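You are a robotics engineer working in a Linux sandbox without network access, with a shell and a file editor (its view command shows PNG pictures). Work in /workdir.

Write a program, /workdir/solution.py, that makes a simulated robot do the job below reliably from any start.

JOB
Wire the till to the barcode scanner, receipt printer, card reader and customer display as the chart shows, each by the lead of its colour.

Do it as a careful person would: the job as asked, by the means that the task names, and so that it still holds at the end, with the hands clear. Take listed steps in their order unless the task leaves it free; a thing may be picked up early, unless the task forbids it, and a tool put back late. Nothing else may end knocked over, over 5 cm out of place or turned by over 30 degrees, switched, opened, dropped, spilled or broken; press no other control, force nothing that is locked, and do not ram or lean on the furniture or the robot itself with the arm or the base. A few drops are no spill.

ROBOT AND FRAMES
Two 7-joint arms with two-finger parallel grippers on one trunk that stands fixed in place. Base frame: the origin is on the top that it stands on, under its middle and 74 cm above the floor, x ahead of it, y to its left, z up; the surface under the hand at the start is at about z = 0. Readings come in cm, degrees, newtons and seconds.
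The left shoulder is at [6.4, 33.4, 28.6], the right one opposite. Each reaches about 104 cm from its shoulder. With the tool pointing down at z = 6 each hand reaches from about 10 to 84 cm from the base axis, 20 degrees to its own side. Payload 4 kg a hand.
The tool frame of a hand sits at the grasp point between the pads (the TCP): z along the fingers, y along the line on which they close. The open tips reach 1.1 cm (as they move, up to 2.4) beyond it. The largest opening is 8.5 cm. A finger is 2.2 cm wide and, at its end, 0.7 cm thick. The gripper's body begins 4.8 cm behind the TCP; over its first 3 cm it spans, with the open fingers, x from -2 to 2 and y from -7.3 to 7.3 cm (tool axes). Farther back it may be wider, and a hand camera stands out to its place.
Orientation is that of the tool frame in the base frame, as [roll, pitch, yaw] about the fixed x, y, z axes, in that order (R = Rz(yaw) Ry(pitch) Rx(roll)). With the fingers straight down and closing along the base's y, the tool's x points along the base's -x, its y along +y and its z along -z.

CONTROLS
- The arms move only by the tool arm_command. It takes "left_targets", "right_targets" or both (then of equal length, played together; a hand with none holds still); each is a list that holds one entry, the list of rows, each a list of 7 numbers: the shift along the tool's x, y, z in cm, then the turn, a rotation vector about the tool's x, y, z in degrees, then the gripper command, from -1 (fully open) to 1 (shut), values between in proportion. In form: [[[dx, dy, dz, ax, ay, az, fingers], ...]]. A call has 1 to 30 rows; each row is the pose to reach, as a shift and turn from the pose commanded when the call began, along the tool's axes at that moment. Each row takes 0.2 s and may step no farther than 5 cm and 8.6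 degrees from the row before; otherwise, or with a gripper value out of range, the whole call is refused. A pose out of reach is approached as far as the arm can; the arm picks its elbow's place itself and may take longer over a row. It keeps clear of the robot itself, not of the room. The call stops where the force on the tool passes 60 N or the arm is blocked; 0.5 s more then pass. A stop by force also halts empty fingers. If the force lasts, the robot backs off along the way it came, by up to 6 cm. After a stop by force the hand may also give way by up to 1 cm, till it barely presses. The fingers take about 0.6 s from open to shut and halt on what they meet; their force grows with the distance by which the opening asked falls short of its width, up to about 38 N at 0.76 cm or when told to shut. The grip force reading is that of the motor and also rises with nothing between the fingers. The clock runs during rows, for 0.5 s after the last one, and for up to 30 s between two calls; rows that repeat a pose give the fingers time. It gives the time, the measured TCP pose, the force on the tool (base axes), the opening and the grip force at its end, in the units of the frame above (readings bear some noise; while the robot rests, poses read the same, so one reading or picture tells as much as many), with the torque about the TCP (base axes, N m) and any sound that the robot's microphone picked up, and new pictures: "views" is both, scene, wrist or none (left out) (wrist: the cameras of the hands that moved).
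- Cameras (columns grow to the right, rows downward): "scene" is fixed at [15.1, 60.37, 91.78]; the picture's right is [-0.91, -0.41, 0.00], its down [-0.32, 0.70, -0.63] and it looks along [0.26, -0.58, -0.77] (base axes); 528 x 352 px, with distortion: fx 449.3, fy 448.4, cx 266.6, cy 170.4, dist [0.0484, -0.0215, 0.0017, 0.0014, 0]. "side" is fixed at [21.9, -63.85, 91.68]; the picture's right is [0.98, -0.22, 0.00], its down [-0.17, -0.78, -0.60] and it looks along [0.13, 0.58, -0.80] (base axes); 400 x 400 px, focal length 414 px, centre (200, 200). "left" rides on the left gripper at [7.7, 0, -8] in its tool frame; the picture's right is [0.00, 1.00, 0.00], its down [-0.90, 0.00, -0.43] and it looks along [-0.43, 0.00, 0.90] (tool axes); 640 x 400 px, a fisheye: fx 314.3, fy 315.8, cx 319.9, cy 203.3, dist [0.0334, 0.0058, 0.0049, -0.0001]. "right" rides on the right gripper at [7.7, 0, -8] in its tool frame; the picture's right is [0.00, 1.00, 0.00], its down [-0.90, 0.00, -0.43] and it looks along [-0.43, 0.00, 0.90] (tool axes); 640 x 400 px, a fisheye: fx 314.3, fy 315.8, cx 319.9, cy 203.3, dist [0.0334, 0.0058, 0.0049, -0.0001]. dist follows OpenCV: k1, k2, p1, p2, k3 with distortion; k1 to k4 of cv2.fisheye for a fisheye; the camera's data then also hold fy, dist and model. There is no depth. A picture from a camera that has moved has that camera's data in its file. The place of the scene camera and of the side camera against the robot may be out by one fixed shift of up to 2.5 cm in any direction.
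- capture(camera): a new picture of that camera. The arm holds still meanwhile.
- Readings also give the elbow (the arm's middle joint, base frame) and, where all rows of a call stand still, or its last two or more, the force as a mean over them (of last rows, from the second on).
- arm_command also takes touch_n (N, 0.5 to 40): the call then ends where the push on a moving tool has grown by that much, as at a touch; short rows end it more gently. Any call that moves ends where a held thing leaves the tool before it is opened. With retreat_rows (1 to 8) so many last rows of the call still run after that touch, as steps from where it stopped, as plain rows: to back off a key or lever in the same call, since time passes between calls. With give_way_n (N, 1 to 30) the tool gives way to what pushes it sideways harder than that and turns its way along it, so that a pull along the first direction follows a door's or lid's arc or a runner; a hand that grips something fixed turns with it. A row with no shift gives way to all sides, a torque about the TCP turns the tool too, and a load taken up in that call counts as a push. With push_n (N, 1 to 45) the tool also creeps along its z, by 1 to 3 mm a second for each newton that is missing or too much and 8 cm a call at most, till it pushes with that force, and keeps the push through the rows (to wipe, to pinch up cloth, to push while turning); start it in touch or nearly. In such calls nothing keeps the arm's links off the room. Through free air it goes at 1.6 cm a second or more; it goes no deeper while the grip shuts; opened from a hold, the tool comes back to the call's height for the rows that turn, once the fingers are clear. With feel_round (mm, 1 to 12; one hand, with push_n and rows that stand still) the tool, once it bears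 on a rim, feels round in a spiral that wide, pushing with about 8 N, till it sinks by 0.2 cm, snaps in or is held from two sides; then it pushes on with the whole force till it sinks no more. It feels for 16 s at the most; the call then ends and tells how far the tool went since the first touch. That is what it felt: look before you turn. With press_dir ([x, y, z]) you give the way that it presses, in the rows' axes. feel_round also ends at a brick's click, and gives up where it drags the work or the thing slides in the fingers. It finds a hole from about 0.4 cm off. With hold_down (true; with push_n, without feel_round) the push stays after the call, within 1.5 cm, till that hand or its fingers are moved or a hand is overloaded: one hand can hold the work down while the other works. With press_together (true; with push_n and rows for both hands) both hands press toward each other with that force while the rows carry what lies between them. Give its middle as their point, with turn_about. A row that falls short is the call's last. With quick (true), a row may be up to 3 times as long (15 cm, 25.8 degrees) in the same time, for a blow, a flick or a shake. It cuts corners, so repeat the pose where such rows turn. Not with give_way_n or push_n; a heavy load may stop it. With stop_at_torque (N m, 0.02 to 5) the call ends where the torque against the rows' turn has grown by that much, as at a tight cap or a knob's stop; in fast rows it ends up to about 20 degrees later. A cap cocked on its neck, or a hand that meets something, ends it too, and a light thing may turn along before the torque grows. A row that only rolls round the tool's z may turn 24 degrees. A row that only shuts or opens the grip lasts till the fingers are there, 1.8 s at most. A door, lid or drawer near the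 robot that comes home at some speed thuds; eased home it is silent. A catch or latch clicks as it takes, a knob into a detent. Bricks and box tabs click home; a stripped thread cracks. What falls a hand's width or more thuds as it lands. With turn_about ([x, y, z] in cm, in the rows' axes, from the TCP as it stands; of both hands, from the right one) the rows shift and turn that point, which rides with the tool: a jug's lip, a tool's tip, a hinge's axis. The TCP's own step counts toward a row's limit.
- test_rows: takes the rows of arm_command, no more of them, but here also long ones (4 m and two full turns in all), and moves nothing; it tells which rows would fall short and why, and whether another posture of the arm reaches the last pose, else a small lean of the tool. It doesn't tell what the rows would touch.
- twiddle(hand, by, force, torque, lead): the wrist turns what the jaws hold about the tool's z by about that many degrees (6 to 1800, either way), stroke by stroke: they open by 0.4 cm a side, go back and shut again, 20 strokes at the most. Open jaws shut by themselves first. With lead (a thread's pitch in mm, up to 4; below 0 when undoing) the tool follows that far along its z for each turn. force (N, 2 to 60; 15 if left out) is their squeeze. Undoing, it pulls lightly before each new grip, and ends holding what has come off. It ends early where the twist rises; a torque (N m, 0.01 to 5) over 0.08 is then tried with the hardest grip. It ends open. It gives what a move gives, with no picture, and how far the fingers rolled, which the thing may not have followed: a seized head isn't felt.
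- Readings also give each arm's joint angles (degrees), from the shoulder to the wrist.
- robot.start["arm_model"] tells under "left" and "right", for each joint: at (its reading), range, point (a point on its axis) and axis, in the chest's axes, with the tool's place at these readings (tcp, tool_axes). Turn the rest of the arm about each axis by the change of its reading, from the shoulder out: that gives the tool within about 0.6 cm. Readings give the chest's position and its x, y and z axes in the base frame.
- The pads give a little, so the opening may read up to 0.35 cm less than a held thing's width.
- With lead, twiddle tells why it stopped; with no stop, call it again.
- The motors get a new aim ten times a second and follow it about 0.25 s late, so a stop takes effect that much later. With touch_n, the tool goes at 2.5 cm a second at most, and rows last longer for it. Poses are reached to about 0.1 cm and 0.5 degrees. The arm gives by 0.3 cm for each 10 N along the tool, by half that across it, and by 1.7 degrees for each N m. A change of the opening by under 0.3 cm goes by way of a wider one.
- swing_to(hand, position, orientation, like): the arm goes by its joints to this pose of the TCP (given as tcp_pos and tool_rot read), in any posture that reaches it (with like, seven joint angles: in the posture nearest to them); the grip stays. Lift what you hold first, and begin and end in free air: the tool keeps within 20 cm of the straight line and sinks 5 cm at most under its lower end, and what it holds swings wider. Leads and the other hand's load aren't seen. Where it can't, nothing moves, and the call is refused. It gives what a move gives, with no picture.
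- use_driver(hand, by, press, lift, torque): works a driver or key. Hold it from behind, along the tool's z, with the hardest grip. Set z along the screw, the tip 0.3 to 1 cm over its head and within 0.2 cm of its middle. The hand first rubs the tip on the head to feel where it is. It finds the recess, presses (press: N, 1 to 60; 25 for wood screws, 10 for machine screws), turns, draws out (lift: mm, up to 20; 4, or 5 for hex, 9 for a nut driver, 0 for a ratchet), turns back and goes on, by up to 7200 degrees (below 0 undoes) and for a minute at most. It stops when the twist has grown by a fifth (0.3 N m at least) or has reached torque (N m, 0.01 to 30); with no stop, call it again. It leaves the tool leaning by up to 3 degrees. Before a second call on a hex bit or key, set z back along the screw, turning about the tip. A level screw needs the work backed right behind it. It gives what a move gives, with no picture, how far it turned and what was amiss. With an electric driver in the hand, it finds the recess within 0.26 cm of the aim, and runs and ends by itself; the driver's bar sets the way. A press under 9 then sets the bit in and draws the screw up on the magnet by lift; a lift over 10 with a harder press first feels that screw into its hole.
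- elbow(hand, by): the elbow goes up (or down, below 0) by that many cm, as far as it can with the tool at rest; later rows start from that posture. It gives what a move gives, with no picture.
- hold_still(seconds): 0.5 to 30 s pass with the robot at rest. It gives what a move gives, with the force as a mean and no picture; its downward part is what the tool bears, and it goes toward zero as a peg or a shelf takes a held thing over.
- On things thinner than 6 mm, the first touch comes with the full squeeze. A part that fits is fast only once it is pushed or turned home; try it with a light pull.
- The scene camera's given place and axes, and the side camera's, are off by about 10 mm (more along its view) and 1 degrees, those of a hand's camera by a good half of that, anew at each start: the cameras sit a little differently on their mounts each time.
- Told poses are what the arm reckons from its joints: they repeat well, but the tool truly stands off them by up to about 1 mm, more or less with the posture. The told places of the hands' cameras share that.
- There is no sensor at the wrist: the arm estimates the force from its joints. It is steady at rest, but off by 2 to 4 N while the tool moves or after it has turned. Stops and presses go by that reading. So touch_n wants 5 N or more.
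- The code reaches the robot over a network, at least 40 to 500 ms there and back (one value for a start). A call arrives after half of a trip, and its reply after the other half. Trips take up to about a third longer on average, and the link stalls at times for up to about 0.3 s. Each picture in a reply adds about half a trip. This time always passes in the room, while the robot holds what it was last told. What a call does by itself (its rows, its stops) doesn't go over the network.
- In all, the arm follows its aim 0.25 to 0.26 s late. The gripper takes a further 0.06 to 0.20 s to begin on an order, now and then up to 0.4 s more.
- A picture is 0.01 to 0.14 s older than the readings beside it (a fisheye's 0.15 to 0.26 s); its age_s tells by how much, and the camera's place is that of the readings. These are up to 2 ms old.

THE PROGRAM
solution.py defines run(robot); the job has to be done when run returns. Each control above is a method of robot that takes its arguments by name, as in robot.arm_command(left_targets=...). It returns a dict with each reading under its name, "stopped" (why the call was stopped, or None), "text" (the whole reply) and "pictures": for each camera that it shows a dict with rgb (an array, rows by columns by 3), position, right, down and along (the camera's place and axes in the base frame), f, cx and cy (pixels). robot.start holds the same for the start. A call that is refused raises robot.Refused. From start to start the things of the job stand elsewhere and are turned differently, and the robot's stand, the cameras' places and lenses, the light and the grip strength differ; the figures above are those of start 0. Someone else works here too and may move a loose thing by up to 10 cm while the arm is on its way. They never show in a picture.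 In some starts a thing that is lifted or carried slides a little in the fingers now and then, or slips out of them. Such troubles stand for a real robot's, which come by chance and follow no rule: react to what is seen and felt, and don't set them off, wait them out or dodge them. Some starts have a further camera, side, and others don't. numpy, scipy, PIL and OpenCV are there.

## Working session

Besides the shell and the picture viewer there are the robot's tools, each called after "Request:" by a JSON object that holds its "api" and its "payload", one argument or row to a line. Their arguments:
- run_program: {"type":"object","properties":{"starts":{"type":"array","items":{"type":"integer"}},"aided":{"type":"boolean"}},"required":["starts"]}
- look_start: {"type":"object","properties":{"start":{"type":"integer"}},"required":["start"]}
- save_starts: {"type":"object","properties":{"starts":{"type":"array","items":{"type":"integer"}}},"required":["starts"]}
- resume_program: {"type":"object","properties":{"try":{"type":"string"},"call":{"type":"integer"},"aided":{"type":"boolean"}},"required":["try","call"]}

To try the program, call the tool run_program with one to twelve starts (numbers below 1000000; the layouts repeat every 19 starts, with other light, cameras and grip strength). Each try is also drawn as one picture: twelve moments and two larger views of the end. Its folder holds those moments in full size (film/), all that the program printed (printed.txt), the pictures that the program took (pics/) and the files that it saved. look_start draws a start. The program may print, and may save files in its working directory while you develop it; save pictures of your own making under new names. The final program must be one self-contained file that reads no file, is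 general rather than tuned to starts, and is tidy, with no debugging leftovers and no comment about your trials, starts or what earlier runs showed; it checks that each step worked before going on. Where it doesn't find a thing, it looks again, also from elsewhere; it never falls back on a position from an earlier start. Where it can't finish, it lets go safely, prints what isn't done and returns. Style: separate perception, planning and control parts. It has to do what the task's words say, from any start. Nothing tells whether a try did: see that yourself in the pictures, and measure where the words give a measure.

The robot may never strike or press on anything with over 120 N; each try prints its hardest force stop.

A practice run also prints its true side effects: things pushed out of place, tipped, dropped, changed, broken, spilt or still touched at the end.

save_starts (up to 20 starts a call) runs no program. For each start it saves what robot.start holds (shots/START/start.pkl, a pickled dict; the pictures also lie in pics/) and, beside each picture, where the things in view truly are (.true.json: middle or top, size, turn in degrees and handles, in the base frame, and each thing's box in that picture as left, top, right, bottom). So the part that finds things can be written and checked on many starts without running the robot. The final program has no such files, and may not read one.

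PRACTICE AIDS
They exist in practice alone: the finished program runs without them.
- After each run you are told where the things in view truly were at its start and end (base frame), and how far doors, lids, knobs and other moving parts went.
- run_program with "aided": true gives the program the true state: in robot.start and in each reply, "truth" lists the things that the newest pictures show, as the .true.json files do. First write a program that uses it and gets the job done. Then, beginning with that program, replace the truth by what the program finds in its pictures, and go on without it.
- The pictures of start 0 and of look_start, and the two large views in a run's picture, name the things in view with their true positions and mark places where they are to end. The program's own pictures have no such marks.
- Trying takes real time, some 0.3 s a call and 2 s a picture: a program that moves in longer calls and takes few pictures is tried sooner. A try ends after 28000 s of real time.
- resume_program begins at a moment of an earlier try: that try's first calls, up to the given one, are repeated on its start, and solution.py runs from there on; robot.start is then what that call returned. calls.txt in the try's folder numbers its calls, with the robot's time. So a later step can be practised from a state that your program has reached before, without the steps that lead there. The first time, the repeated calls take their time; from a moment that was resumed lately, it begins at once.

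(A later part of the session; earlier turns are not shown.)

```bash
cd /workdir && cat src/c_sockets.py
```

```text
# ======================================================================================
# Perception: sockets and their labels
# ======================================================================================

TINTS = {"red": (0.98, -0.2), "yellow": (0.16, -0.99), "blue": (-0.43, 0.9), "green": (-0.78, -0.62)}


@dataclass(eq=False)
class Socket:
    """A socket: the middle of its hole, and the heading along which a plug goes in."""
    p: np.ndarray
    heading: float
    shape: Shape
    error: float = np.inf       # how unsure the place is
    tint: np.ndarray = None     # the chroma of the band under the socket against the body's
    views: list = field(default_factory=list, repr=False)

    @property
    def stripe(self):
        """The colour under a device's socket; the till's have none."""
        strength, colour = max((self.tint @ TINTS[c], c) for c in COLOURS if SHAPES[c] == self.shape)
        return colour if strength > 0.22 else None

    def face(self, u, v):
        """Points of the front, u to the right of the hole and v above it."""
        return self.p - np.asarray(u)[..., None] * leftward(self.heading) + np.asarray(v)[..., None] * UP


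def face_hits(view, rays, p, heading):
    """Where rays meet the upright plane through p: to the right of p and above it."""
    normal = ahead(heading)
    hits = view.pose.p - p + rays * ((p - view.pose.p) @ normal / np.maximum(rays @ normal, 1e-3))[:, None]
    return -hits @ leftward(heading), hits[:, 2]


def face_pattern(shape, u, v, soft):
    """How much of each point is plate, hole and stripe, with the edges softened as in a picture."""
    def box(width, height, middle=0.0):
        return ((ndtr((u + width / 2) / soft[0]) - ndtr((u - width / 2) / soft[0]))
                * (ndtr((v - middle + height / 2) / soft[1]) - ndtr((v - middle - height / 2) / soft[1])))

    if shape.round:
        r = np.hypot(u, v) + 1e-6
        hole = ndtr((shape.hole[0] / 2 - r) / (np.hypot(soft[0] * u, soft[1] * v) / r + 1e-6))
    else:
        hole = box(*shape.hole)
    return box(*PLATE), hole, box(*STRIPE)


class FacePatch:
    """The pixels of one view round a socket, to be explained by the socket's pattern."""

    def __init__(self, view, socket, us, vs, usable):
        uv = view.project(socket.face(*grid(np.linspace(*us, 5), np.linspace(*vs, 5)).T))
        size = np.array(view.rgb.shape[1::-1])
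        low, high = np.clip(uv.min(0), 0, size).astype(int), np.clip(uv.max(0) + 1, 0, size).astype(int)
        pixels = grid(np.arange(low[0], high[0]), np.arange(low[1], high[1]))
        rays = view.rays(pixels)
        u, v = face_hits(view, rays, socket.p, socket.heading)
        inside = (u > us[0]) & (u < us[1]) & (v > vs[0]) & (v < vs[1])
        keep = inside & (usable[pixels[:, 1], pixels[:, 0]] > 0.99)
        self.view, self.rays, self.u, self.v = view, rays[keep], u[keep], v[keep]
        self.rgb = view.rgb[pixels[keep, 1], pixels[keep, 0]].astype(float)
        self.share = keep.sum() / max(inside.sum(), 1)
        per_cm = view.project(socket.face([0.1, 0.0], [0.0, 0.1])) - view.project(socket.p)
        self.soft = 0.1 / np.linalg.norm(per_cm, axis=1)
        self.weight = np.ones(len(self.rays))

    def explain(self, p, heading, shape):
        """The best colours of body, plate, hole and stripe, and what they leave unexplained."""
        plate, hole, stripe = face_pattern(shape, *face_hits(self.view, self.rays, p, heading), self.soft)
        body, plate = 1.0 - plate - stripe, plate - hole
        basis = np.column_stack([body, plate, hole, stripe, body * self.u, body * self.v,
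                                 plate * self.u, plate * self.v, plate * self.u ** 2 / 3])
        weighted = basis * self.weight[:, None]
        colours = np.linalg.solve(weighted.T @ basis + 1e-3 * np.eye(basis.shape[1]), weighted.T @ self.rgb)
        return colours[:4], self.rgb - basis @ colours

    def misfit(self, p, heading, shape):
        return self.explain(p, heading, shape)[1].mean(axis=1) * np.sqrt(self.weight)

    def reweigh(self, p, heading, shape):
        size = np.linalg.norm(self.explain(p, heading, shape)[1], axis=1)
        self.weight = 1.0 / (1.0 + (size / (3.5 * np.median(size) + 1.0)) ** 2)

    def contrast(self, p, heading, shape):
        """How much darker than the plate the hole is: as a ratio, and against the unexplained rest."""
        colours, rest = self.explain(p, heading, shape)
        plate, hole = colours[1].mean(), colours[2].mean()
        near = (np.abs(self.u) < 1.9) & (np.abs(self.v) < 1.4)
        noise = np.sqrt(np.average(rest.mean(axis=1) ** 2, weights=self.weight * near + 1e-9))
        return hole / max(plate, 1.0), (plate - hole) / max(noise, 1.0)


def fit_face(patches, socket, spread, rounds=2):
    """The socket moved to fit the patches; spread says how far it may be off (x, y, z, heading)."""
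    def placed(step):
        return socket.p + step[:3], socket.heading + step[3], socket.shape

    def misfit(step):
        return np.concatenate([patch.misfit(*placed(step)) / 12.0 for patch in patches] + [step / spread])

    step = np.zeros(4)
    for _ in range(rounds):
        for patch in patches:
            patch.reweigh(*placed(step))
        step = least_squares(misfit, step, x_scale=[0.1, 0.1, 0.1, 3.0], method="lm", max_nfev=40,
                             ftol=1e-3, xtol=1e-3).x
    return replace(socket, p=placed(step)[0], heading=float(placed(step)[1]))


def measure_socket(view, guess):
    """The socket near a guess, with its type and stripe; None if the view shows none there."""
    socket = guess
    for attempt in range(2):
        patch = FacePatch(view, socket, (-2.1, 2.1), (-2.4, 1.42), view.free)
        if patch.share < 0.7 or len(patch.rays) < 120:
            return None
        shape = guess.shape if guess.views else min(
            (FLAT, BLOCK, BARREL), key=lambda s: np.abs(patch.misfit(socket.p, socket.heading, s)).sum())
        socket = replace(socket, p=np.r_[socket.p[:2], SOCKET_HEIGHT], shape=shape)
        socket = fit_face([patch], socket, np.array([2.0, 2.0, 0.03, 30.0]))
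        ratio, clarity = patch.contrast(socket.p, socket.heading, shape)
        if ratio > 0.72 or clarity < (4.5, 6.5)[attempt] or np.linalg.norm(socket.p - guess.p) > 1.2:
            return None
    body, plate, _, stripe = np.maximum(patch.explain(socket.p, socket.heading, shape)[0], 0.0)
    logs = np.log((stripe + 8.0) / (body + 8.0))
    error = 0.3 * np.hypot(*patch.soft) / patch.share ** 2 * (1.0 + 10.0 / clarity)
    socket = replace(socket, error=error, tint=logs[[0, 2]] - logs[1], views=[view])
    return socket if socket.stripe or body.mean() < 0.75 * plate.mean() else None


def socket_guesses(view, count=24):
    """Dark spots on grey that look most like a socket when taken to be at the sockets' height."""
    pitch = 0.12
    plane = view.plane(SOCKET_HEIGHT, 45.0, pitch)
    uv = view.project(plane)
    light = remap(view.light, uv)
    spot = blur(light, 0.6 / pitch) - blur(light, 0.2 / pitch)
    peaks = (spot == ndimage.maximum_filter(spot, 11)) & (spot > 0.05) & (remap(view.free, uv) > 0.99)
    spots = plane[peaks]
    grey = np.linalg.norm(view.sample(blur(view.chroma, 3.0), spots) + view.camera.desk, axis=1) < 0.3
    spots = spots[grey & (np.linalg.norm(spots - view.pose.p, axis=1) < 55.0)]
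    if not len(spots):
        return []
    u, v = grid(np.arange(-2.0, 2.01, 0.25), np.arange(-2.25, 1.41, 0.2)).T
    bearing = np.degrees(np.arctan2(*(spots - view.pose.p)[:, 1::-1].T))
    best = [(-1.0, None)] * len(spots)
    for skew in np.arange(-63.0, 64.0, 9.0):
        headings = np.radians(bearing + skew)
        right = np.column_stack([np.sin(headings), -np.cos(headings), np.zeros(len(spots))])
        rgb = view.sample(view.rgb, spots[:, None] + u[:, None] * right[:, None] + v[:, None] * UP)
        for shape in (FLAT, BLOCK, BARREL):
            plate, hole, stripe = face_pattern(shape, u, v, (0.13, 0.2))
            basis = np.column_stack([1.0 - plate - stripe, plate - hole, hole, stripe, u, v])
            colours = np.linalg.pinv(basis) @ rgb
            rest = (rgb - basis @ colours).mean(axis=2).std(axis=1)
            score = (colours[:, 1] - colours[:, 2]).mean(axis=1) / (rest + 2.0)
            best = [(s, Socket(p, b + skew, shape)) if s > old[0] else old
                    for s, p, b, old in zip(score, spots, bearing, best)]
    return [guess for score, guess in sorted(best, key=lambda b: -b[0])[:count] if score > 2.5]


def find_sockets(view):
    found = []
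    for guess in socket_guesses(view):
        if all(np.linalg.norm(guess.p - s.p) > 3.5 for s in found):
            socket = measure_socket(view, guess)
            if socket is not None and socket.error < 0.3:
                found.append(socket)
    return found


def measure_between_fingers(view, socket, held):
    """The socket's place from what shows of it above a held plug; None if its hole isn't there."""
    usable = cv2.erode(view.free * (view.any_colour < 0.5) * (1.0 - silhouette(view, held, 1.04)), np.ones((3, 3)))
    patch = FacePatch(view, socket, (-1.3, 1.3), (-0.9, 1.15), usable)
    if len(patch.rays) < 150:
        return None
    starts = (replace(socket, p=socket.p + x * ahead(socket.heading) + y * leftward(socket.heading))
              for x, y in grid(*[np.arange(-0.45, 0.46, 0.15)] * 2))
    start = min(starts, key=lambda s: np.sum(patch.misfit(s.p, s.heading, s.shape) ** 2))
    fitted = fit_face([patch], start, np.array([0.5, 0.5, 0.001, 0.01]))
    ratio, clarity = patch.contrast(fitted.p, fitted.heading, fitted.shape)
    return fitted if ratio < 0.75 and clarity > 4.0 else None


def label_of(socket):
    """The strokes of the word over a socket as an upright little picture, from the best view of it."""
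    u, v = np.meshgrid(np.arange(-2.8, 2.81, 0.06), np.arange(2.8, 1.34, -0.06))
    points = socket.face(u, v)

    def worth(view):
        per_cm = view.project(socket.face([0.1, 0.0], [2.0, 2.1])) - view.project(socket.face(0.0, 2.0))
        return abs(np.linalg.det(per_cm)) * view.sees(points).mean() ** 4

    view = max(socket.views, key=worth)
    word, seen = view.sample(view.light, points), view.sees(points)
    word = np.where(seen, word - np.median(word[seen] if seen.any() else word), 0.0)
    light_on_dark = blur(word * np.sign(np.sum(word[6:-6] ** 3)), 1.5)
    return light_on_dark - ndimage.gaussian_filter1d(light_on_dark, 6.0, axis=1)


def likeness(a, b):
    """How alike two words' pictures are, from -1 to 1, allowing for a small shift."""
    return float(cv2.matchTemplate(a[:, 9:-9], b[3:-3, 14:-14], cv2.TM_CCOEFF_NORMED).max())
```

Request:
{"api": "run_program", "payload": {
  "starts": [133,136,137,139,141,142,145,147,148,149,150,151]
}}

```text
start 133: the program ran to its end; ended at 692 s after 313 calls; force stops 0; side effects: none; picture: runs/029_start133/film.png
truly, at the start (base frame, cm): red lead middle [18.8, -37.7, 0.3]; red plug middle [24.9, -22.0, 0.6], turned -13.0 degrees; red plug middle [20.3, -20.9, 0.6], turned -13.0 degrees; yellow lead middle [37.0, -30.5, 0.3]; yellow plug middle [36.2, -13.3, 0.6], turned 31.0 degrees; yellow plug middle [32.1, -15.8, 0.6], turned 31.0 degrees; blue lead middle [21.3, 19.3, 0.3]; blue plug middle [27.4, 3.4, 0.7], turned -167.0 degrees; blue plug middle [22.7, 2.4, 0.7], turned -167.0 degrees; green lead middle [32.0, 12.2, 0.3]; green plug middle [37.2, -3.9, 0.6], turned -170.0 degrees; green plug middle [32.5, -4.7, 0.6], turned -170.0 degrees; receipt printer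 middle [49.5, 12.5, 4.7], turned -90.0 degrees; customer display middle [47.0, -43.8, 7.3], turned -89.0 degrees; till middle [49.5, -10.0, 9.7], turned -90.0 degrees; card reader middle [47.0, -31.4, 4.0], turned -93.0 degrees
truly, at the end (base frame, cm): red lead middle [30.9, 5.6, 1.3]; red plug middle [40.2, 26.2, 2.8], turned -84.0 degrees; red plug middle [41.6, -12.9, 2.8], turned -90.0 degrees; yellow lead middle [26.9, 3.3, 1.1]; yellow plug middle [41.6, 12.5, 2.8], turned -90.0 degrees; yellow plug middle [41.6, -1.3, 2.8], turned -90.0 degrees; blue lead middle [30.1, -10.6, 1.7]; blue plug middle [41.8, -7.1, 2.8], turned -90.0 degrees; blue plug middle [41.0, -31.0, 2.8], turned -94.0 degrees; green lead middle [27.8, -30.8, 1.1]; green plug middle [41.6, -43.6, 2.8], turned -90.0 degrees; green plug middle [41.7, -18.7, 2.8], turned -90.0 degrees; receipt printer middle [49.6, 12.5, 4.7], turned -90.0 degrees; barcode scanner middle [48.1, 26.9, 6.6], turned -85.0 degrees; till middle [49.6, -10.0, 9.7], turned -90.0 degrees; wiring chart middle [69.9, 28.2, 13.3], turned -88.0 degrees
9 ('red', 'device') [ 28.9 -20.5   0.6] 95 0.92 ('left', 5.5)
#163   shift 0.31 [ 29.  -21.    2.8] [ 25.7 -16.    2.8] left 0.93
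#169   grip [-0.4 -0.  -0. ] 2.8 0.82 width 1.72
#176 ('red', 'device') [ 25.6 -15.7   0.6] 94 0.72 ('left', 4.3)
#185   grip [-0.4  0.   0. ] 3.3 0.0 width 1.72
#190   sight True [40.1  26.22  2.81] 5.4 [40.13 26.18  2.81] 5.3
#193   slip [-0.08 -2.14] 1.68
#193   line up [ 0.09 -0.07 -0.    0.    0.    0.  ]
      #196 arm_command snap None
#196   push {'push_n': 20.0} [ 1.17 -0.02  0.   -0.2   0.1  -0.05] [-7.2, -0.2, 2.1] snap
#200   check ('red', 'device') [-0.16 -0.03  0.11]
#200 ('blue', 'till') [27.3  3.4  0.7] -77 0.75 ('right', 5.4)
#213   grip [-0.1  0.  -0. ] 2.7 0.22 width 1.59
#217   sight True [42.79 -6.95  2.83] 0.3 [42.83 -6.99  2.82] 0.3
#220   slip [ 0.23 -0.73] 1.59
#220   line up [ 0.11 -0.09 -0.    0.    0.   -0.  ]
      #223 arm_command snap None
#223   push {'push_n': 20.0} [ 0.06 -0.07 -0.04 -0.5   1.5   0.36] [-19.3, -1.8, 4.5] snap
#227   check ('blue', 'till') [ 0.01  0.07 -0.76]
#229 search {'blue'} [ 33. -10.  24.]
#231 search {'blue'} [33. 12. 24.]
#235 search {'blue'} [ 33. -32.  24.]
#235 ('blue', 'device') [24.6  4.7  0.7] 117 0.73 ('left', 8.4)
#242   stale []
#248 search {'blue'} [ 33. -10.  24.]
#250 search {'blue'} [33. 12. 24.]
#254 search {'blue'} [ 33. -32.  24.]
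#254 ('blue', 'device') [25.   4.5  0.7] 143 0.81 ('left', 8.2)
#260   stale []
#260   shift 0.04 [19.4  9.4  2.4] [24.5 19.2  2.4] right 0.81
#270   grip [  7.4  -0.5 160.4] 2.0 0.05 width 0.32
#279 ('blue', 'device') [21.3 11.9  0.7] -103 0.96 ('right', 6.3)
#287   grip [-0.3 -0.   0. ] 3.2 0.0 width 1.59
#292   sight True [ 40.36 -30.92   2.81] -4.5 [ 40.38 -30.93   2.81] -4.1
#295   slip [0.14 0.38] 1.59
#295   line up [ 0.05 -0.07 -0.    0.    0.   -0.  ]
      #298 arm_command snap None
#298   push {'push_n': 20.0} [ 1.72 -0.01 -0.09 -0.4   0.5   0.42] [-5.8, 0.2, -1.7] snap
#302   check ('blue', 'device') [-0.01  0.02  0.53]
#305   check ('green', 'device') [-0.01  0.04 -0.67]
#305   check ('blue', 'device') [0.01 0.05 0.1 ]
#308   check ('green', 'till') [-0.01  0.07  0.37]
#308   check ('yellow', 'till') [ 0.07  0.2  -0.2 ]
#308   check ('blue', 'till') [-0.    0.08 -1.  ]
#310   check ('red', 'till') [ 0.02  0.18 -0.3 ]
#313   check ('yellow', 'device') [0.08 0.12 0.87]
#313   check ('red', 'device') [0.08 0.11 0.27]
#313 All four leads are plugged in at both ends.
wall 1355 cpu 107 sim 692.3 rss 232 calls 314 pics 69

start 136: the program ran to its end; ended at 937 s after 405 calls; force stops 0; side effects: none; picture: runs/029_start136/film.png
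truly, at the start (base frame, cm): red lead middle [27.3, -10.0, 0.3]; red plug middle [29.4, 6.7, 0.6], turned 1.0 degrees; red plug middle [24.6, 6.6, 0.6], turned 1.0 degrees; yellow lead middle [37.4, -18.5, 0.3]; yellow plug middle [40.5, -1.9, 0.6], turned -2.0 degrees; yellow plug middle [35.7, -1.7, 0.6], turned -2.0 degrees; blue lead middle [30.6, 48.5, 0.3]; blue plug middle [35.5, 32.2, 0.7], turned -172.0 degrees; blue plug middle [30.7, 31.5, 0.7], turned -171.0 degrees; green lead middle [39.0, 29.7, 2.9]; green plug middle [35.6, 15.3, 0.6], turned 157.0 degrees; green plug middle [31.2, 17.2, 0.6], turned 157.0 degrees; receipt printer middle [46.9, 33.2, 4.7], turned -87.0 degrees; barcode scanner middle [49.5, 46.0, 6.6], turned -90.0 degrees; card reader middle [47.3, -12.1, 4.0], turned -97.0 degrees; till middle [49.5, 10.0, 9.7], turned -90.0 degrees
truly, at the end (base frame, cm): red lead middle [28.8, 24.9, 1.1]; red plug middle [41.6, 7.1, 2.8], turned -90.0 degrees; red plug middle [41.7, 46.0, 2.8], turned -90.0 degrees; yellow lead middle [27.3, 20.6, 1.2]; yellow plug middle [39.3, 32.8, 2.8], turned -86.0 degrees; yellow plug middle [41.6, 18.7, 2.8], turned -90.0 degrees; blue lead middle [29.8, 5.4, 1.3]; blue plug middle [41.4, -11.4, 2.8], turned -97.0 degrees; blue plug middle [41.8, 12.9, 2.8], turned -90.0 degrees; green lead middle [27.0, -9.7, 1.0]; green plug middle [41.7, 1.3, 2.8], turned -90.0 degrees; green plug middle [41.0, -25.0, 2.8], turned -94.0 degrees; receipt printer middle [47.2, 33.2, 4.7], turned -87.0 degrees; barcode scanner middle [49.6, 46.0, 6.6], turned -90.0 degrees; till middle [49.6, 10.0, 9.7], turned -90.0 degrees; wiring chart middle [69.0, 50.0, 13.3], turned -89.0 degrees
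0.   0. ] 3.2 0.0 width 1.59
#304   sight True [ 40.83 -11.32   2.76] -6.7 [ 40.79 -11.32   2.78] -6.7
#307   slip [-0.01 -0.2 ] 1.59
#307   line up [-0.05  0.01 -0.    0.    0.   -0.  ]
#310   push {'push_n': 20.0} [ 1.41  0.07  0.02 -0.2   0.4  -0.2 ] [-8.1, 0.7, 3.3] 
      #311 arm_command snap None
#311   push {'push_n': 20.0} [ 1.66  0.02  0.05 -0.2   1.1   0.1 ] [-18.5, 1.5, 6.2] snap
#315   check ('blue', 'device') [-0.2  -0.03  0.14]
#317   check ('blue', 'device') [ 0.07  0.12 -0.09]
#317   check ('green', 'device') [-0.02  0.03 -0.  ]
#319   check ('blue', 'till') [ 0.05  0.05 -0.17]
#319   check ('yellow', 'till') [0.17 0.06 0.01]
#319   check ('green', 'till') [0.02 0.07 0.05]
#321   check ('red', 'till') [ 0.14 -0.03  0.05]
#328   check ('yellow', 'device') [ 0.11 -0.14  5.59]
#328   check ('red', 'device') [ 0.02  0.07 -0.02]
#328   press ('yellow', 'till') 0.16843277062680784 left
#335   pressed [-0.17  0.03  0.02  0.2   0.7  -0.36] [-14.5, -1.7, 5.4]
#339   check ('yellow', 'till') [-0.19 -0.05 -0.57]
#339   press ('yellow', 'device') 0.11255812594102821 left
#346   pressed [-0.04 -0.02  0.01 -0.1   0.5   0.06] [-14.9, 0.4, 4.1]
#350   check ('yellow', 'device') [-0.03 -0.    0.19]
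#353   check ('blue', 'device') [0.07 0.11 0.12]
#353   check ('green', 'device') [-0.01  0.03  0.03]
#358   check ('blue', 'till') [ 0.04  0.03 -0.16]
#358   check ('yellow', 'till') [ 0.17  0.07 -0.12]
#358   check ('green', 'till') [0.01 0.05 0.01]
#360   check ('red', 'till') [ 0.17 -0.03  0.13]
#367   check ('yellow', 'device') [0.01 0.   0.63]
#367   check ('red', 'device') [ 0.02  0.06 -0.05]
#367   press ('yellow', 'till') 0.1687529159383132 left
#374   pressed [-0.16  0.03  0.04  0.3   1.   -0.27] [-15.9, -0.5, 7.5]
#378   check ('yellow', 'till') [-0.14 -0.01 -0.48]
#378   press ('red', 'till') 0.16745609113743853 left
#385   pressed [-0.14  0.04  0.03  0.3   0.8  -0.27] [-15.2, 1.1, 6.7]
#389   check ('red', 'till') [-0.07 -0.03 -0.11]
#394   check ('blue', 'device') [0.07 0.12 0.03]
#394   check ('green', 'device') [-0.01  0.04 -0.02]
#396   check ('blue', 'till') [ 0.06  0.05 -0.  ]
#396   check ('yellow', 'till') [ 0.16  0.05 -0.  ]
#396   check ('green', 'till') [0.04 0.08 0.29]
#398   check ('red', 'till') [ 0.07 -0.05  0.19]
#405   check ('yellow', 'device') [ 0.03 -0.01  0.13]
#405   check ('red', 'device') [ 0.02  0.04 -0.  ]
#405 Not done: the yellow lead isn't seen to be home in the till
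wall 1567 cpu 128 sim 937.2 rss 233 calls 406 pics 83

start 137: the program ran to its end; ended at 897 s after 396 calls; force stops 0; side effects: none; picture: runs/029_start137/film.png
truly, at the start (base frame, cm): red lead middle [28.3, -47.2, 0.3]; red plug middle [30.7, -30.6, 0.6], turned 0.0 degrees; red plug middle [25.9, -30.6, 0.6], turned 0.0 degrees; yellow lead middle [34.7, -36.9, 0.3]; yellow plug middle [36.7, -20.7, 0.6], turned -8.0 degrees; yellow plug middle [31.9, -20.0, 0.6], turned -8.0 degrees; blue lead middle [30.1, 4.2, 0.3]; blue plug middle [24.5, -11.8, 0.7], turned 153.0 degrees; blue plug middle [20.2, -9.6, 0.7], turned 154.0 degrees; green lead middle [25.3, 6.7, 0.4]; green plug middle [38.7, -4.9, 0.6], turned -132.0 degrees; green plug middle [33.9, -6.6, 0.6], turned -133.0 degrees; card reader middle [45.7, -30.8, 4.0], turned -88.0 degrees; customer display middle [49.6, -43.0, 7.3], turned -90.0 degrees; receipt printer middle [49.5, 12.5, 4.7], turned -90.0 degrees; till middle [49.5, -10.0, 9.7], turned -90.0 degrees
truly, at the end (base frame, cm): red lead middle [29.6, 3.3, 1.2]; red plug middle [41.6, -12.9, 2.8], turned -90.0 degrees; red plug middle [41.7, 26.0, 2.8], turned -90.0 degrees; yellow lead middle [26.6, 4.0, 1.1]; yellow plug middle [41.7, 12.5, 2.8], turned -90.0 degrees; yellow plug middle [41.6, -1.3, 2.8], turned -90.0 degrees; blue lead middle [30.1, -11.6, 1.0]; blue plug middle [41.8, -7.1, 2.8], turned -90.0 degrees; blue plug middle [41.7, -30.9, 2.8], turned -89.0 degrees; green lead middle [27.6, -30.9, 1.0]; green plug middle [41.7, -43.0, 2.8], turned -90.0 degrees; green plug middle [41.7, -18.7, 2.8], turned -90.0 degrees; receipt printer middle [49.6, 12.5, 4.7], turned -90.0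 degrees; barcode scanner middle [49.6, 26.0, 6.6], turned -90.0 degrees; till middle [49.6, -10.0, 9.7], turned -90.0 degrees; wiring chart middle [69.6, 26.8, 13.3], turned -90.0 degrees
h 1.61
#293   sight True [42.76 -7.17  2.75] -0.2 [42.77 -7.15  2.76] -0.2
#296   slip [ 0.05 -0.37] 1.61
#296   line up [ 0.13  0.02 -0.    0.    0.    0.  ]
      #299 arm_command snap None
#299   push {'push_n': 20.0} [-0.08  0.02  0.03 -0.7   0.9   0.27] [-19.3, -0.2, 9.7] snap
#303   check ('blue', 'till') [-0.04  0.   -0.33]
#303 ('blue', 'device') [24.5 -2.4  0.7] -95 0.96 ('right', 7.5)
#311   grip [-1.3  0.   0. ] 2.35 0.62 width 1.61
#317   sight True [ 38.86 -31.04   2.8 ] 1.9 [ 38.91 -31.04   2.8 ] 2.0
#320   slip [-0.15  2.55] 1.61
#320   line up [ 0.1  -0.01 -0.    0.    0.   -0.  ]
#323   push {'push_n': 20.0} [ 1.49  0.02 -0.03 -0.1   0.3  -0.14] [-4.8, 1.9, -1.4] 
      #324 arm_command snap None
#324   push {'push_n': 20.0} [ 3.7   0.04  0.   -0.1   0.7   0.07] [-11.6, 2.3, 5.9] snap
#328   check ('blue', 'device') [ 0.02  0.04 -0.86]
#330   check ('blue', 'device') [-0.03  0.03  0.01]
#330   check ('green', 'device') [-0.01  0.04 -0.14]
#333   check ('green', 'till') [-0.02 -0.03  0.51]
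#333   check ('blue', 'till') [ 0.05  0.02 -0.65]
#333   check ('yellow', 'till') [ 0.22  0.03 -0.18]
#335   check ('red', 'till') [0.15 0.07 0.78]
#338   check ('yellow', 'device') [0.17 0.03 0.9 ]
#338   check ('red', 'device') [ 0.2   0.03 -0.22]
#338   press ('yellow', 'till') 0.22238955341862265 right
#345   pressed [-0.2   0.02  0.02 -0.5   0.7   0.07] [-14.8, -3.2, 5.6]
#349   check ('yellow', 'till') [-0.03  0.02  0.18]
#349   press ('red', 'till') 0.15486466175445912 right
#356   pressed [-0.15  0.07  0.01 -0.3   0.5   0.37] [-14.6, 3.3, 2.9]
#360   check ('red', 'till') [ 0.01 -0.    0.74]
#360   press ('yellow', 'device') 0.17464064240712673 right
#367   pressed [-0.17  0.06  0.02 -0.3   1.    0.08] [-15.2, -3.2, 2.8]
#371   check ('yellow', 'device') [0.01 0.   0.72]
#371   press ('red', 'device') 0.20057254294125926 right
#378   pressed [-0.18  0.03  0.03 -0.6   0.8  -0.03] [-14.6, -8.0, 4.9]
#382   check ('red', 'device') [-0.02 -0.   -0.27]
#388   check ('blue', 'device') [ 0.    0.01 -0.25]
#388   check ('green', 'device') [0.02 0.01 0.16]
#391   check ('green', 'till') [-0.01 -0.01  0.54]
#391   check ('blue', 'till') [ 0.04  0.04 -0.62]
#391   check ('yellow', 'till') [0.03 0.01 0.25]
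#393   check ('red', 'till') [-0.01  0.02  0.82]
#396   check ('yellow', 'device') [-0.01  0.01  0.2 ]
#396   check ('red', 'device') [ 0.04  0.04 -0.41]
#396 All four leads are plugged in at both ends.
wall 1572 cpu 126 sim 896.2 rss 238 calls 397 pics 75

start 139: the program ran to its end; ended at 2502 s after 1385 calls; force stops 1, the hardest at 73 N; side effects: none; picture: runs/029_start139/film.png
truly, at the start (base frame, cm): red lead middle [16.3, 5.9, 0.3]; red plug middle [27.4, 18.5, 0.6], turned -33.0 degrees; red plug middle [23.4, 21.2, 0.6], turned -33.0 degrees; yellow lead middle [18.0, -5.0, 0.3]; yellow plug middle [30.0, 7.0, 0.6], turned -33.0 degrees; yellow plug middle [26.0, 9.6, 0.6], turned -33.0 degrees; blue lead middle [47.0, 37.3, 0.3]; blue plug middle [32.6, 27.2, 0.7], turned 116.0 degrees; blue plug middle [31.8, 32.0, 0.7], turned 130.0 degrees; green lead middle [51.7, 35.0, 0.4]; green plug middle [40.6, 22.5, 0.6], turned 133.0 degrees; green plug middle [37.6, 25.6, 0.6], turned 125.0 degrees; card reader middle [33.5, -5.0, 4.0], turned -141.0 degrees; till middle [48.5, 9.3, 9.7], turned -134.0 degrees; customer display middle [23.1, -15.5, 7.3], turned -137.0 degrees
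truly, at the end (base frame, cm): red lead middle [45.3, 34.8, 1.1]; red plug middle [41.1, 12.5, 2.8], turned -137.0 degrees; red plug middle [69.0, 38.5, 2.8], turned -134.0 degrees; yellow lead middle [41.3, 34.4, 1.0]; yellow plug middle [58.0, 31.8, 2.8], turned -139.0 degrees; yellow plug middle [49.3, 20.7, 2.8], turned -135.0 degrees; blue lead middle [27.2, 23.1, 0.8]; blue plug middle [40.3, 21.0, 1.0], turned -140.0 degrees; blue plug middle [29.7, -0.1, 2.8], turned -143.0 degrees; green lead middle [18.0, 9.9, 0.9]; green plug middle [37.0, 8.3, 2.8], turned -134.0 degrees; green plug middle [19.0, -11.6, 2.8], turned -137.0 degrees; till middle [48.8, 8.9, 9.7], turned -135.0 degrees; receipt printer middle [63.1, 25.7, 4.7], turned -139.0 degrees; card reader middle [34.5, -6.2, 4.0], turned -142.0 degrees; barcode scanner middle [74.7, 32.8, 6.6], turned -135.0 degrees
[-0.3  0.   0. ] 3.2 0.1 width 1.6
#1205   sight True [46.11 15.74  2.82] -43.6 [46.11 15.74  2.83] -43.6
#1208   slip [  0.39 -10.25] 1.6
#1208   SETBACK the blue plug has slipped in the fingers
#1210   put away [40.  21.2  0.7]
#1217 ('blue', 'till') [40.  21.2  0.7] -44 0.72 ('right', 0.5)
#1225   grip [-0.3  0.   0. ] 3.2 0.07 width 1.6
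#1229   sight True [46.11 15.74  2.83] -43.6 [46.11 15.75  2.83] -43.6
#1232   slip [  0.43 -10.23] 1.6
#1232   SETBACK the blue plug has slipped in the fingers
#1234   put away [40.1 21.1  0.7]
#1241 ('blue', 'till') [40.1 21.1  0.7] -44 0.72 ('right', 0.5)
#1249   grip [-1.  0.  0.] 3.2 0.12 width 1.6
#1253   sight True [46.11 15.75  2.83] -43.6 [46.11 15.74  2.83] -43.6
#1256   slip [  0.41 -10.28] 1.6
#1256   SETBACK the blue plug has slipped in the fingers
#1258   put away [40.1 21.3  0.7]
#1265 ('blue', 'till') [40.1 21.3  0.7] -43 0.72 ('right', 0.5)
#1273   grip [-0.3  0.  -0. ] 3.2 0.1 width 1.6
#1277   sight True [46.11 15.74  2.83] -43.6 [46.11 15.74  2.83] -43.6
#1280   slip [  0.41 -10.2 ] 1.6
#1280   SETBACK the blue plug has slipped in the fingers
#1282   put away [40.  21.1  0.7]
#1289 ('blue', 'till') [40.  21.1  0.7] -43 0.72 ('right', 0.5)
#1297   grip [-0.3  0.  -0. ] 3.2 0.05 width 1.6
#1301   sight True [46.11 15.74  2.83] -43.6 [46.11 15.74  2.83] -43.6
#1304   slip [ 0.32 -9.77] 1.6
#1304   SETBACK the blue plug has slipped in the fingers
#1306   put away [40.1 21.1  0.7]
#1313 ('blue', 'till') [40.1 21.1  0.7] -44 0.72 ('right', 0.5)
#1321   grip [-0.4  0.   0. ] 3.2 0.05 width 1.6
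#1325   sight True [46.11 15.74  2.83] -43.6 [46.11 15.74  2.83] -43.6
#1328   slip [  0.44 -10.17] 1.6
#1328   SETBACK the blue plug has slipped in the fingers
#1330   put away [40.  21.2  0.7]
#1337 ('blue', 'till') [40.  21.2  0.7] -44 0.72 ('right', 0.5)
#1345   grip [-0.3  0.   0. ] 3.2 0.1 width 1.6
#1349   sight True [46.11 15.74  2.83] -43.6 [46.11 15.74  2.83] -43.6
#1352   slip [  0.42 -10.02] 1.6
#1352   SETBACK the blue plug has slipped in the fingers
#1354   put away [40.2 21.1  0.7]
#1361 ('blue', 'till') [40.2 21.1  0.7] -44 0.72 ('right', 0.5)
#1369   grip [-0.3 -0.   0. ] 3.2 0.12 width 1.6
#1373   sight True [46.11 15.74  2.83] -43.6 [46.11 15.74  2.82] -43.6
#1376   slip [  0.45 -10.54] 1.6
#1376   SETBACK the blue plug has slipped in the fingers
#1378   put away [40.  21.2  0.7]
#1385 Not done: the blue lead isn't seen to be home in the till
wall 3825 cpu 325 sim 2502.3 rss 223 calls 1386 pics 319

start 141: the program ran to its end; ended at 569 s after 249 calls; force stops 0; side effects: none; picture: runs/029_start141/film.png
truly, at the start (base frame, cm): red lead middle [29.1, -15.9, 0.3]; red plug middle [25.9, 0.6, 0.6], turned 19.0 degrees; red plug middle [21.3, -0.9, 0.6], turned 19.0 degrees; yellow lead middle [36.3, -25.5, 0.4]; yellow plug middle [36.6, -8.6, 0.6], turned 13.0 degrees; yellow plug middle [31.9, -9.7, 0.6], turned 13.0 degrees; blue lead middle [17.9, 31.3, 0.3]; blue plug middle [23.9, 15.4, 0.7], turned -167.0 degrees; blue plug middle [19.2, 14.3, 0.7], turned -167.0 degrees; green lead middle [34.1, 24.1, 0.3]; green plug middle [34.1, 7.2, 0.6], turned 172.0 degrees; green plug middle [29.3, 7.9, 0.6], turned 172.0 degrees; receipt printer middle [49.5, 27.5, 4.7], turned -90.0 degrees; till middle [47.6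, 4.8, 9.7], turned -90.0 degrees; barcode scanner middle [49.5, 41.0, 6.6], turned -90.0 degrees; card reader middle [46.7, -14.6, 4.0], turned -95.0 degrees
truly, at the end (base frame, cm): red lead middle [31.9, 17.9, 1.7]; red plug middle [41.7, 41.0, 2.7], turned -89.0 degrees; red plug middle [39.7, 1.8, 2.7], turned -91.0 degrees; yellow lead middle [27.5, 14.6, 0.9]; yellow plug middle [41.6, 27.5, 2.8], turned -90.0 degrees; yellow plug middle [39.6, 13.4, 2.7], turned -89.0 degrees; blue lead middle [25.0, -1.2, 1.1]; blue plug middle [39.9, 7.6, 2.8], turned -89.0 degrees; blue plug middle [41.6, -14.5, 2.8], turned -94.0 degrees; green lead middle [31.6, -8.2, 1.3]; green plug middle [41.6, -29.8, 2.8], turned -91.0 degrees; green plug middle [39.9, -4.0, 2.8], turned -90.0 degrees; receipt printer middle [49.5, 27.5, 4.7], turned -90.0 degrees; barcode scanner middle [49.6, 41.0, 6.6], turned -90.0 degrees; till middle [47.7, 4.8, 9.7], turned -89.0 degrees; wiring chart middle [71.2, 41.4, 13.3], turned -90.0 degrees
command snap None
#132   push {'push_n': 20.0} [-0.32  0.04 -0.    0.3   1.5  -0.25] [-20.1, 0.1, 8.2] snap
#136   check ('yellow', 'device') [-0.18 -0.    0.48]
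#136 ('red', 'till') [21.  -3.1  0.6] 111 0.91 ('left', 5.2)
#145   grip [-1.3  0.  -0. ] 2.45 0.53 width 1.67
#149   sight True [40.86  1.93  2.8 ] 0.2 [40.89  1.84  2.8 ] 0.2
#152   slip [-0.25 -3.91] 1.73
#152   line up [ 0.15 -0.19 -0.    0.    0.    0.  ]
      #155 arm_command snap None
#155   push {'push_n': 20.0} [-0.2   0.04 -0.23  0.31  1.4  -0.54] [-17.6, 2.6, 2.1] snap
#159   check ('red', 'till') [-0.05 -0.09  0.34]
#159 ('red', 'device') [25.8  1.   0.6] 128 0.91 ('left', 8.3)
#167   grip [-0.4  0.  -0. ] 3.3 0.0 width 1.73
#173   sight True [42.75 40.88  2.81] 0.2 [42.79 40.87  2.81] 0.3
#176   slip [-0.19 -3.37] 1.73
#176   line up [ 0.11  0.06 -0.    0.    0.   -0.  ]
      #179 arm_command snap None
#179   push {'push_n': 20.0} [-0.2   0.05 -0.02  0.1   1.8   0.18] [-21.2, -3.9, 7.9] snap
#183   check ('red', 'device') [-0.19 -0.03  0.35]
#183 ('blue', 'till') [23.7 15.5  0.7] -79 0.94 ('right', 5.1)
#198   grip [-0.3  0.  -0. ] 3.2 0.0 width 1.6
#202   sight True [40.84  7.58  2.8 ] 0.2 [40.86  7.6   2.8 ] 0.2
#205   slip [ 0.11 -0.24] 1.6
#205   line up [ 0.06 -0.01 -0.    0.    0.   -0.  ]
      #208 arm_command snap None
#208   push {'push_n': 20.0} [ 0.01  0.01 -0.03 -0.5   1.4   0.07] [-19.4, -4.0, 2.4] snap
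#212   check ('blue', 'till') [-0.01  0.04 -0.16]
#212 ('blue', 'device') [18.8 14.4  0.7] -74 0.96 ('right', 4.3)
#220   grip [-0.4  0.  -0. ] 3.2 0.0 width 1.6
#224   sight True [ 40.03 -14.     2.8 ] -5.2 [ 40.01 -13.99   2.8 ] -5.1
#227   slip [ 0.12 -0.9 ] 1.6
#227   line up [-0.02 -0.07 -0.    0.    0.   -0.  ]
#230   push {'push_n': 20.0} [ 2.07  0.01 -0.04  0.2   0.4   0.13] [-3.0, -0.9, -1.7] 
      #231 arm_command snap None
#231   push {'push_n': 20.0} [ 2.62 -0.23 -0.07 -0.21  1.4   0.43] [-18.7, 0.2, 2.2] snap
#235   check ('blue', 'device') [-0.06 -0.06  1.52]
#238   check ('green', 'device') [-0.02  0.06 -2.04]
#238   check ('blue', 'device') [0.03 0.03 0.65]
#241   check ('green', 'till') [-0.02  0.01  0.17]
#241   check ('yellow', 'till') [0.07 0.15 1.97]
#241   check ('blue', 'till') [0.02 0.01 0.1 ]
#243   check ('red', 'till') [-0.02  0.24 -0.55]
#249   check ('yellow', 'device') [-0.07 -0.02  0.26]
#249   check ('red', 'device') [ 0.01 -0.12  0.67]
#249 All four leads are plugged in at both ends.
wall 1085 cpu 72 sim 569.2 rss 234 calls 250 pics 55

start 142: the program ran to its end; ended at 555 s after 251 calls; force stops 0; side effects: none; picture: runs/029_start142/film.png
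truly, at the start (base frame, cm): red lead middle [31.0, -24.5, 0.3]; red plug middle [24.5, -9.0, 0.6], turned 31.0 degrees; red plug middle [20.4, -11.4, 0.6], turned 31.0 degrees; yellow lead middle [35.9, -17.0, 0.4]; yellow plug middle [33.9, 0.0, 0.6], turned 29.0 degrees; yellow plug middle [29.7, -2.3, 0.6], turned 29.0 degrees; blue lead middle [24.6, 26.8, 0.3]; blue plug middle [26.6, 9.9, 0.7], turned 179.0 degrees; blue plug middle [21.8, 10.0, 0.7], turned 179.0 degrees; green lead middle [33.7, 29.1, 0.3]; green plug middle [34.9, 12.3, 0.6], turned 176.0 degrees; green plug middle [30.1, 12.6, 0.6], turned 176.0 degrees; card reader middle [49.5, -21.0, 4.0], turned -90.0 degrees; receipt printer middle [47.3, 22.6, 4.7], turned -94.0 degrees; barcode scanner middle [49.5, 36.0, 6.6], turned -90.0 degrees; till middle [49.5, 0.0, 9.7], turned -90.0 degrees
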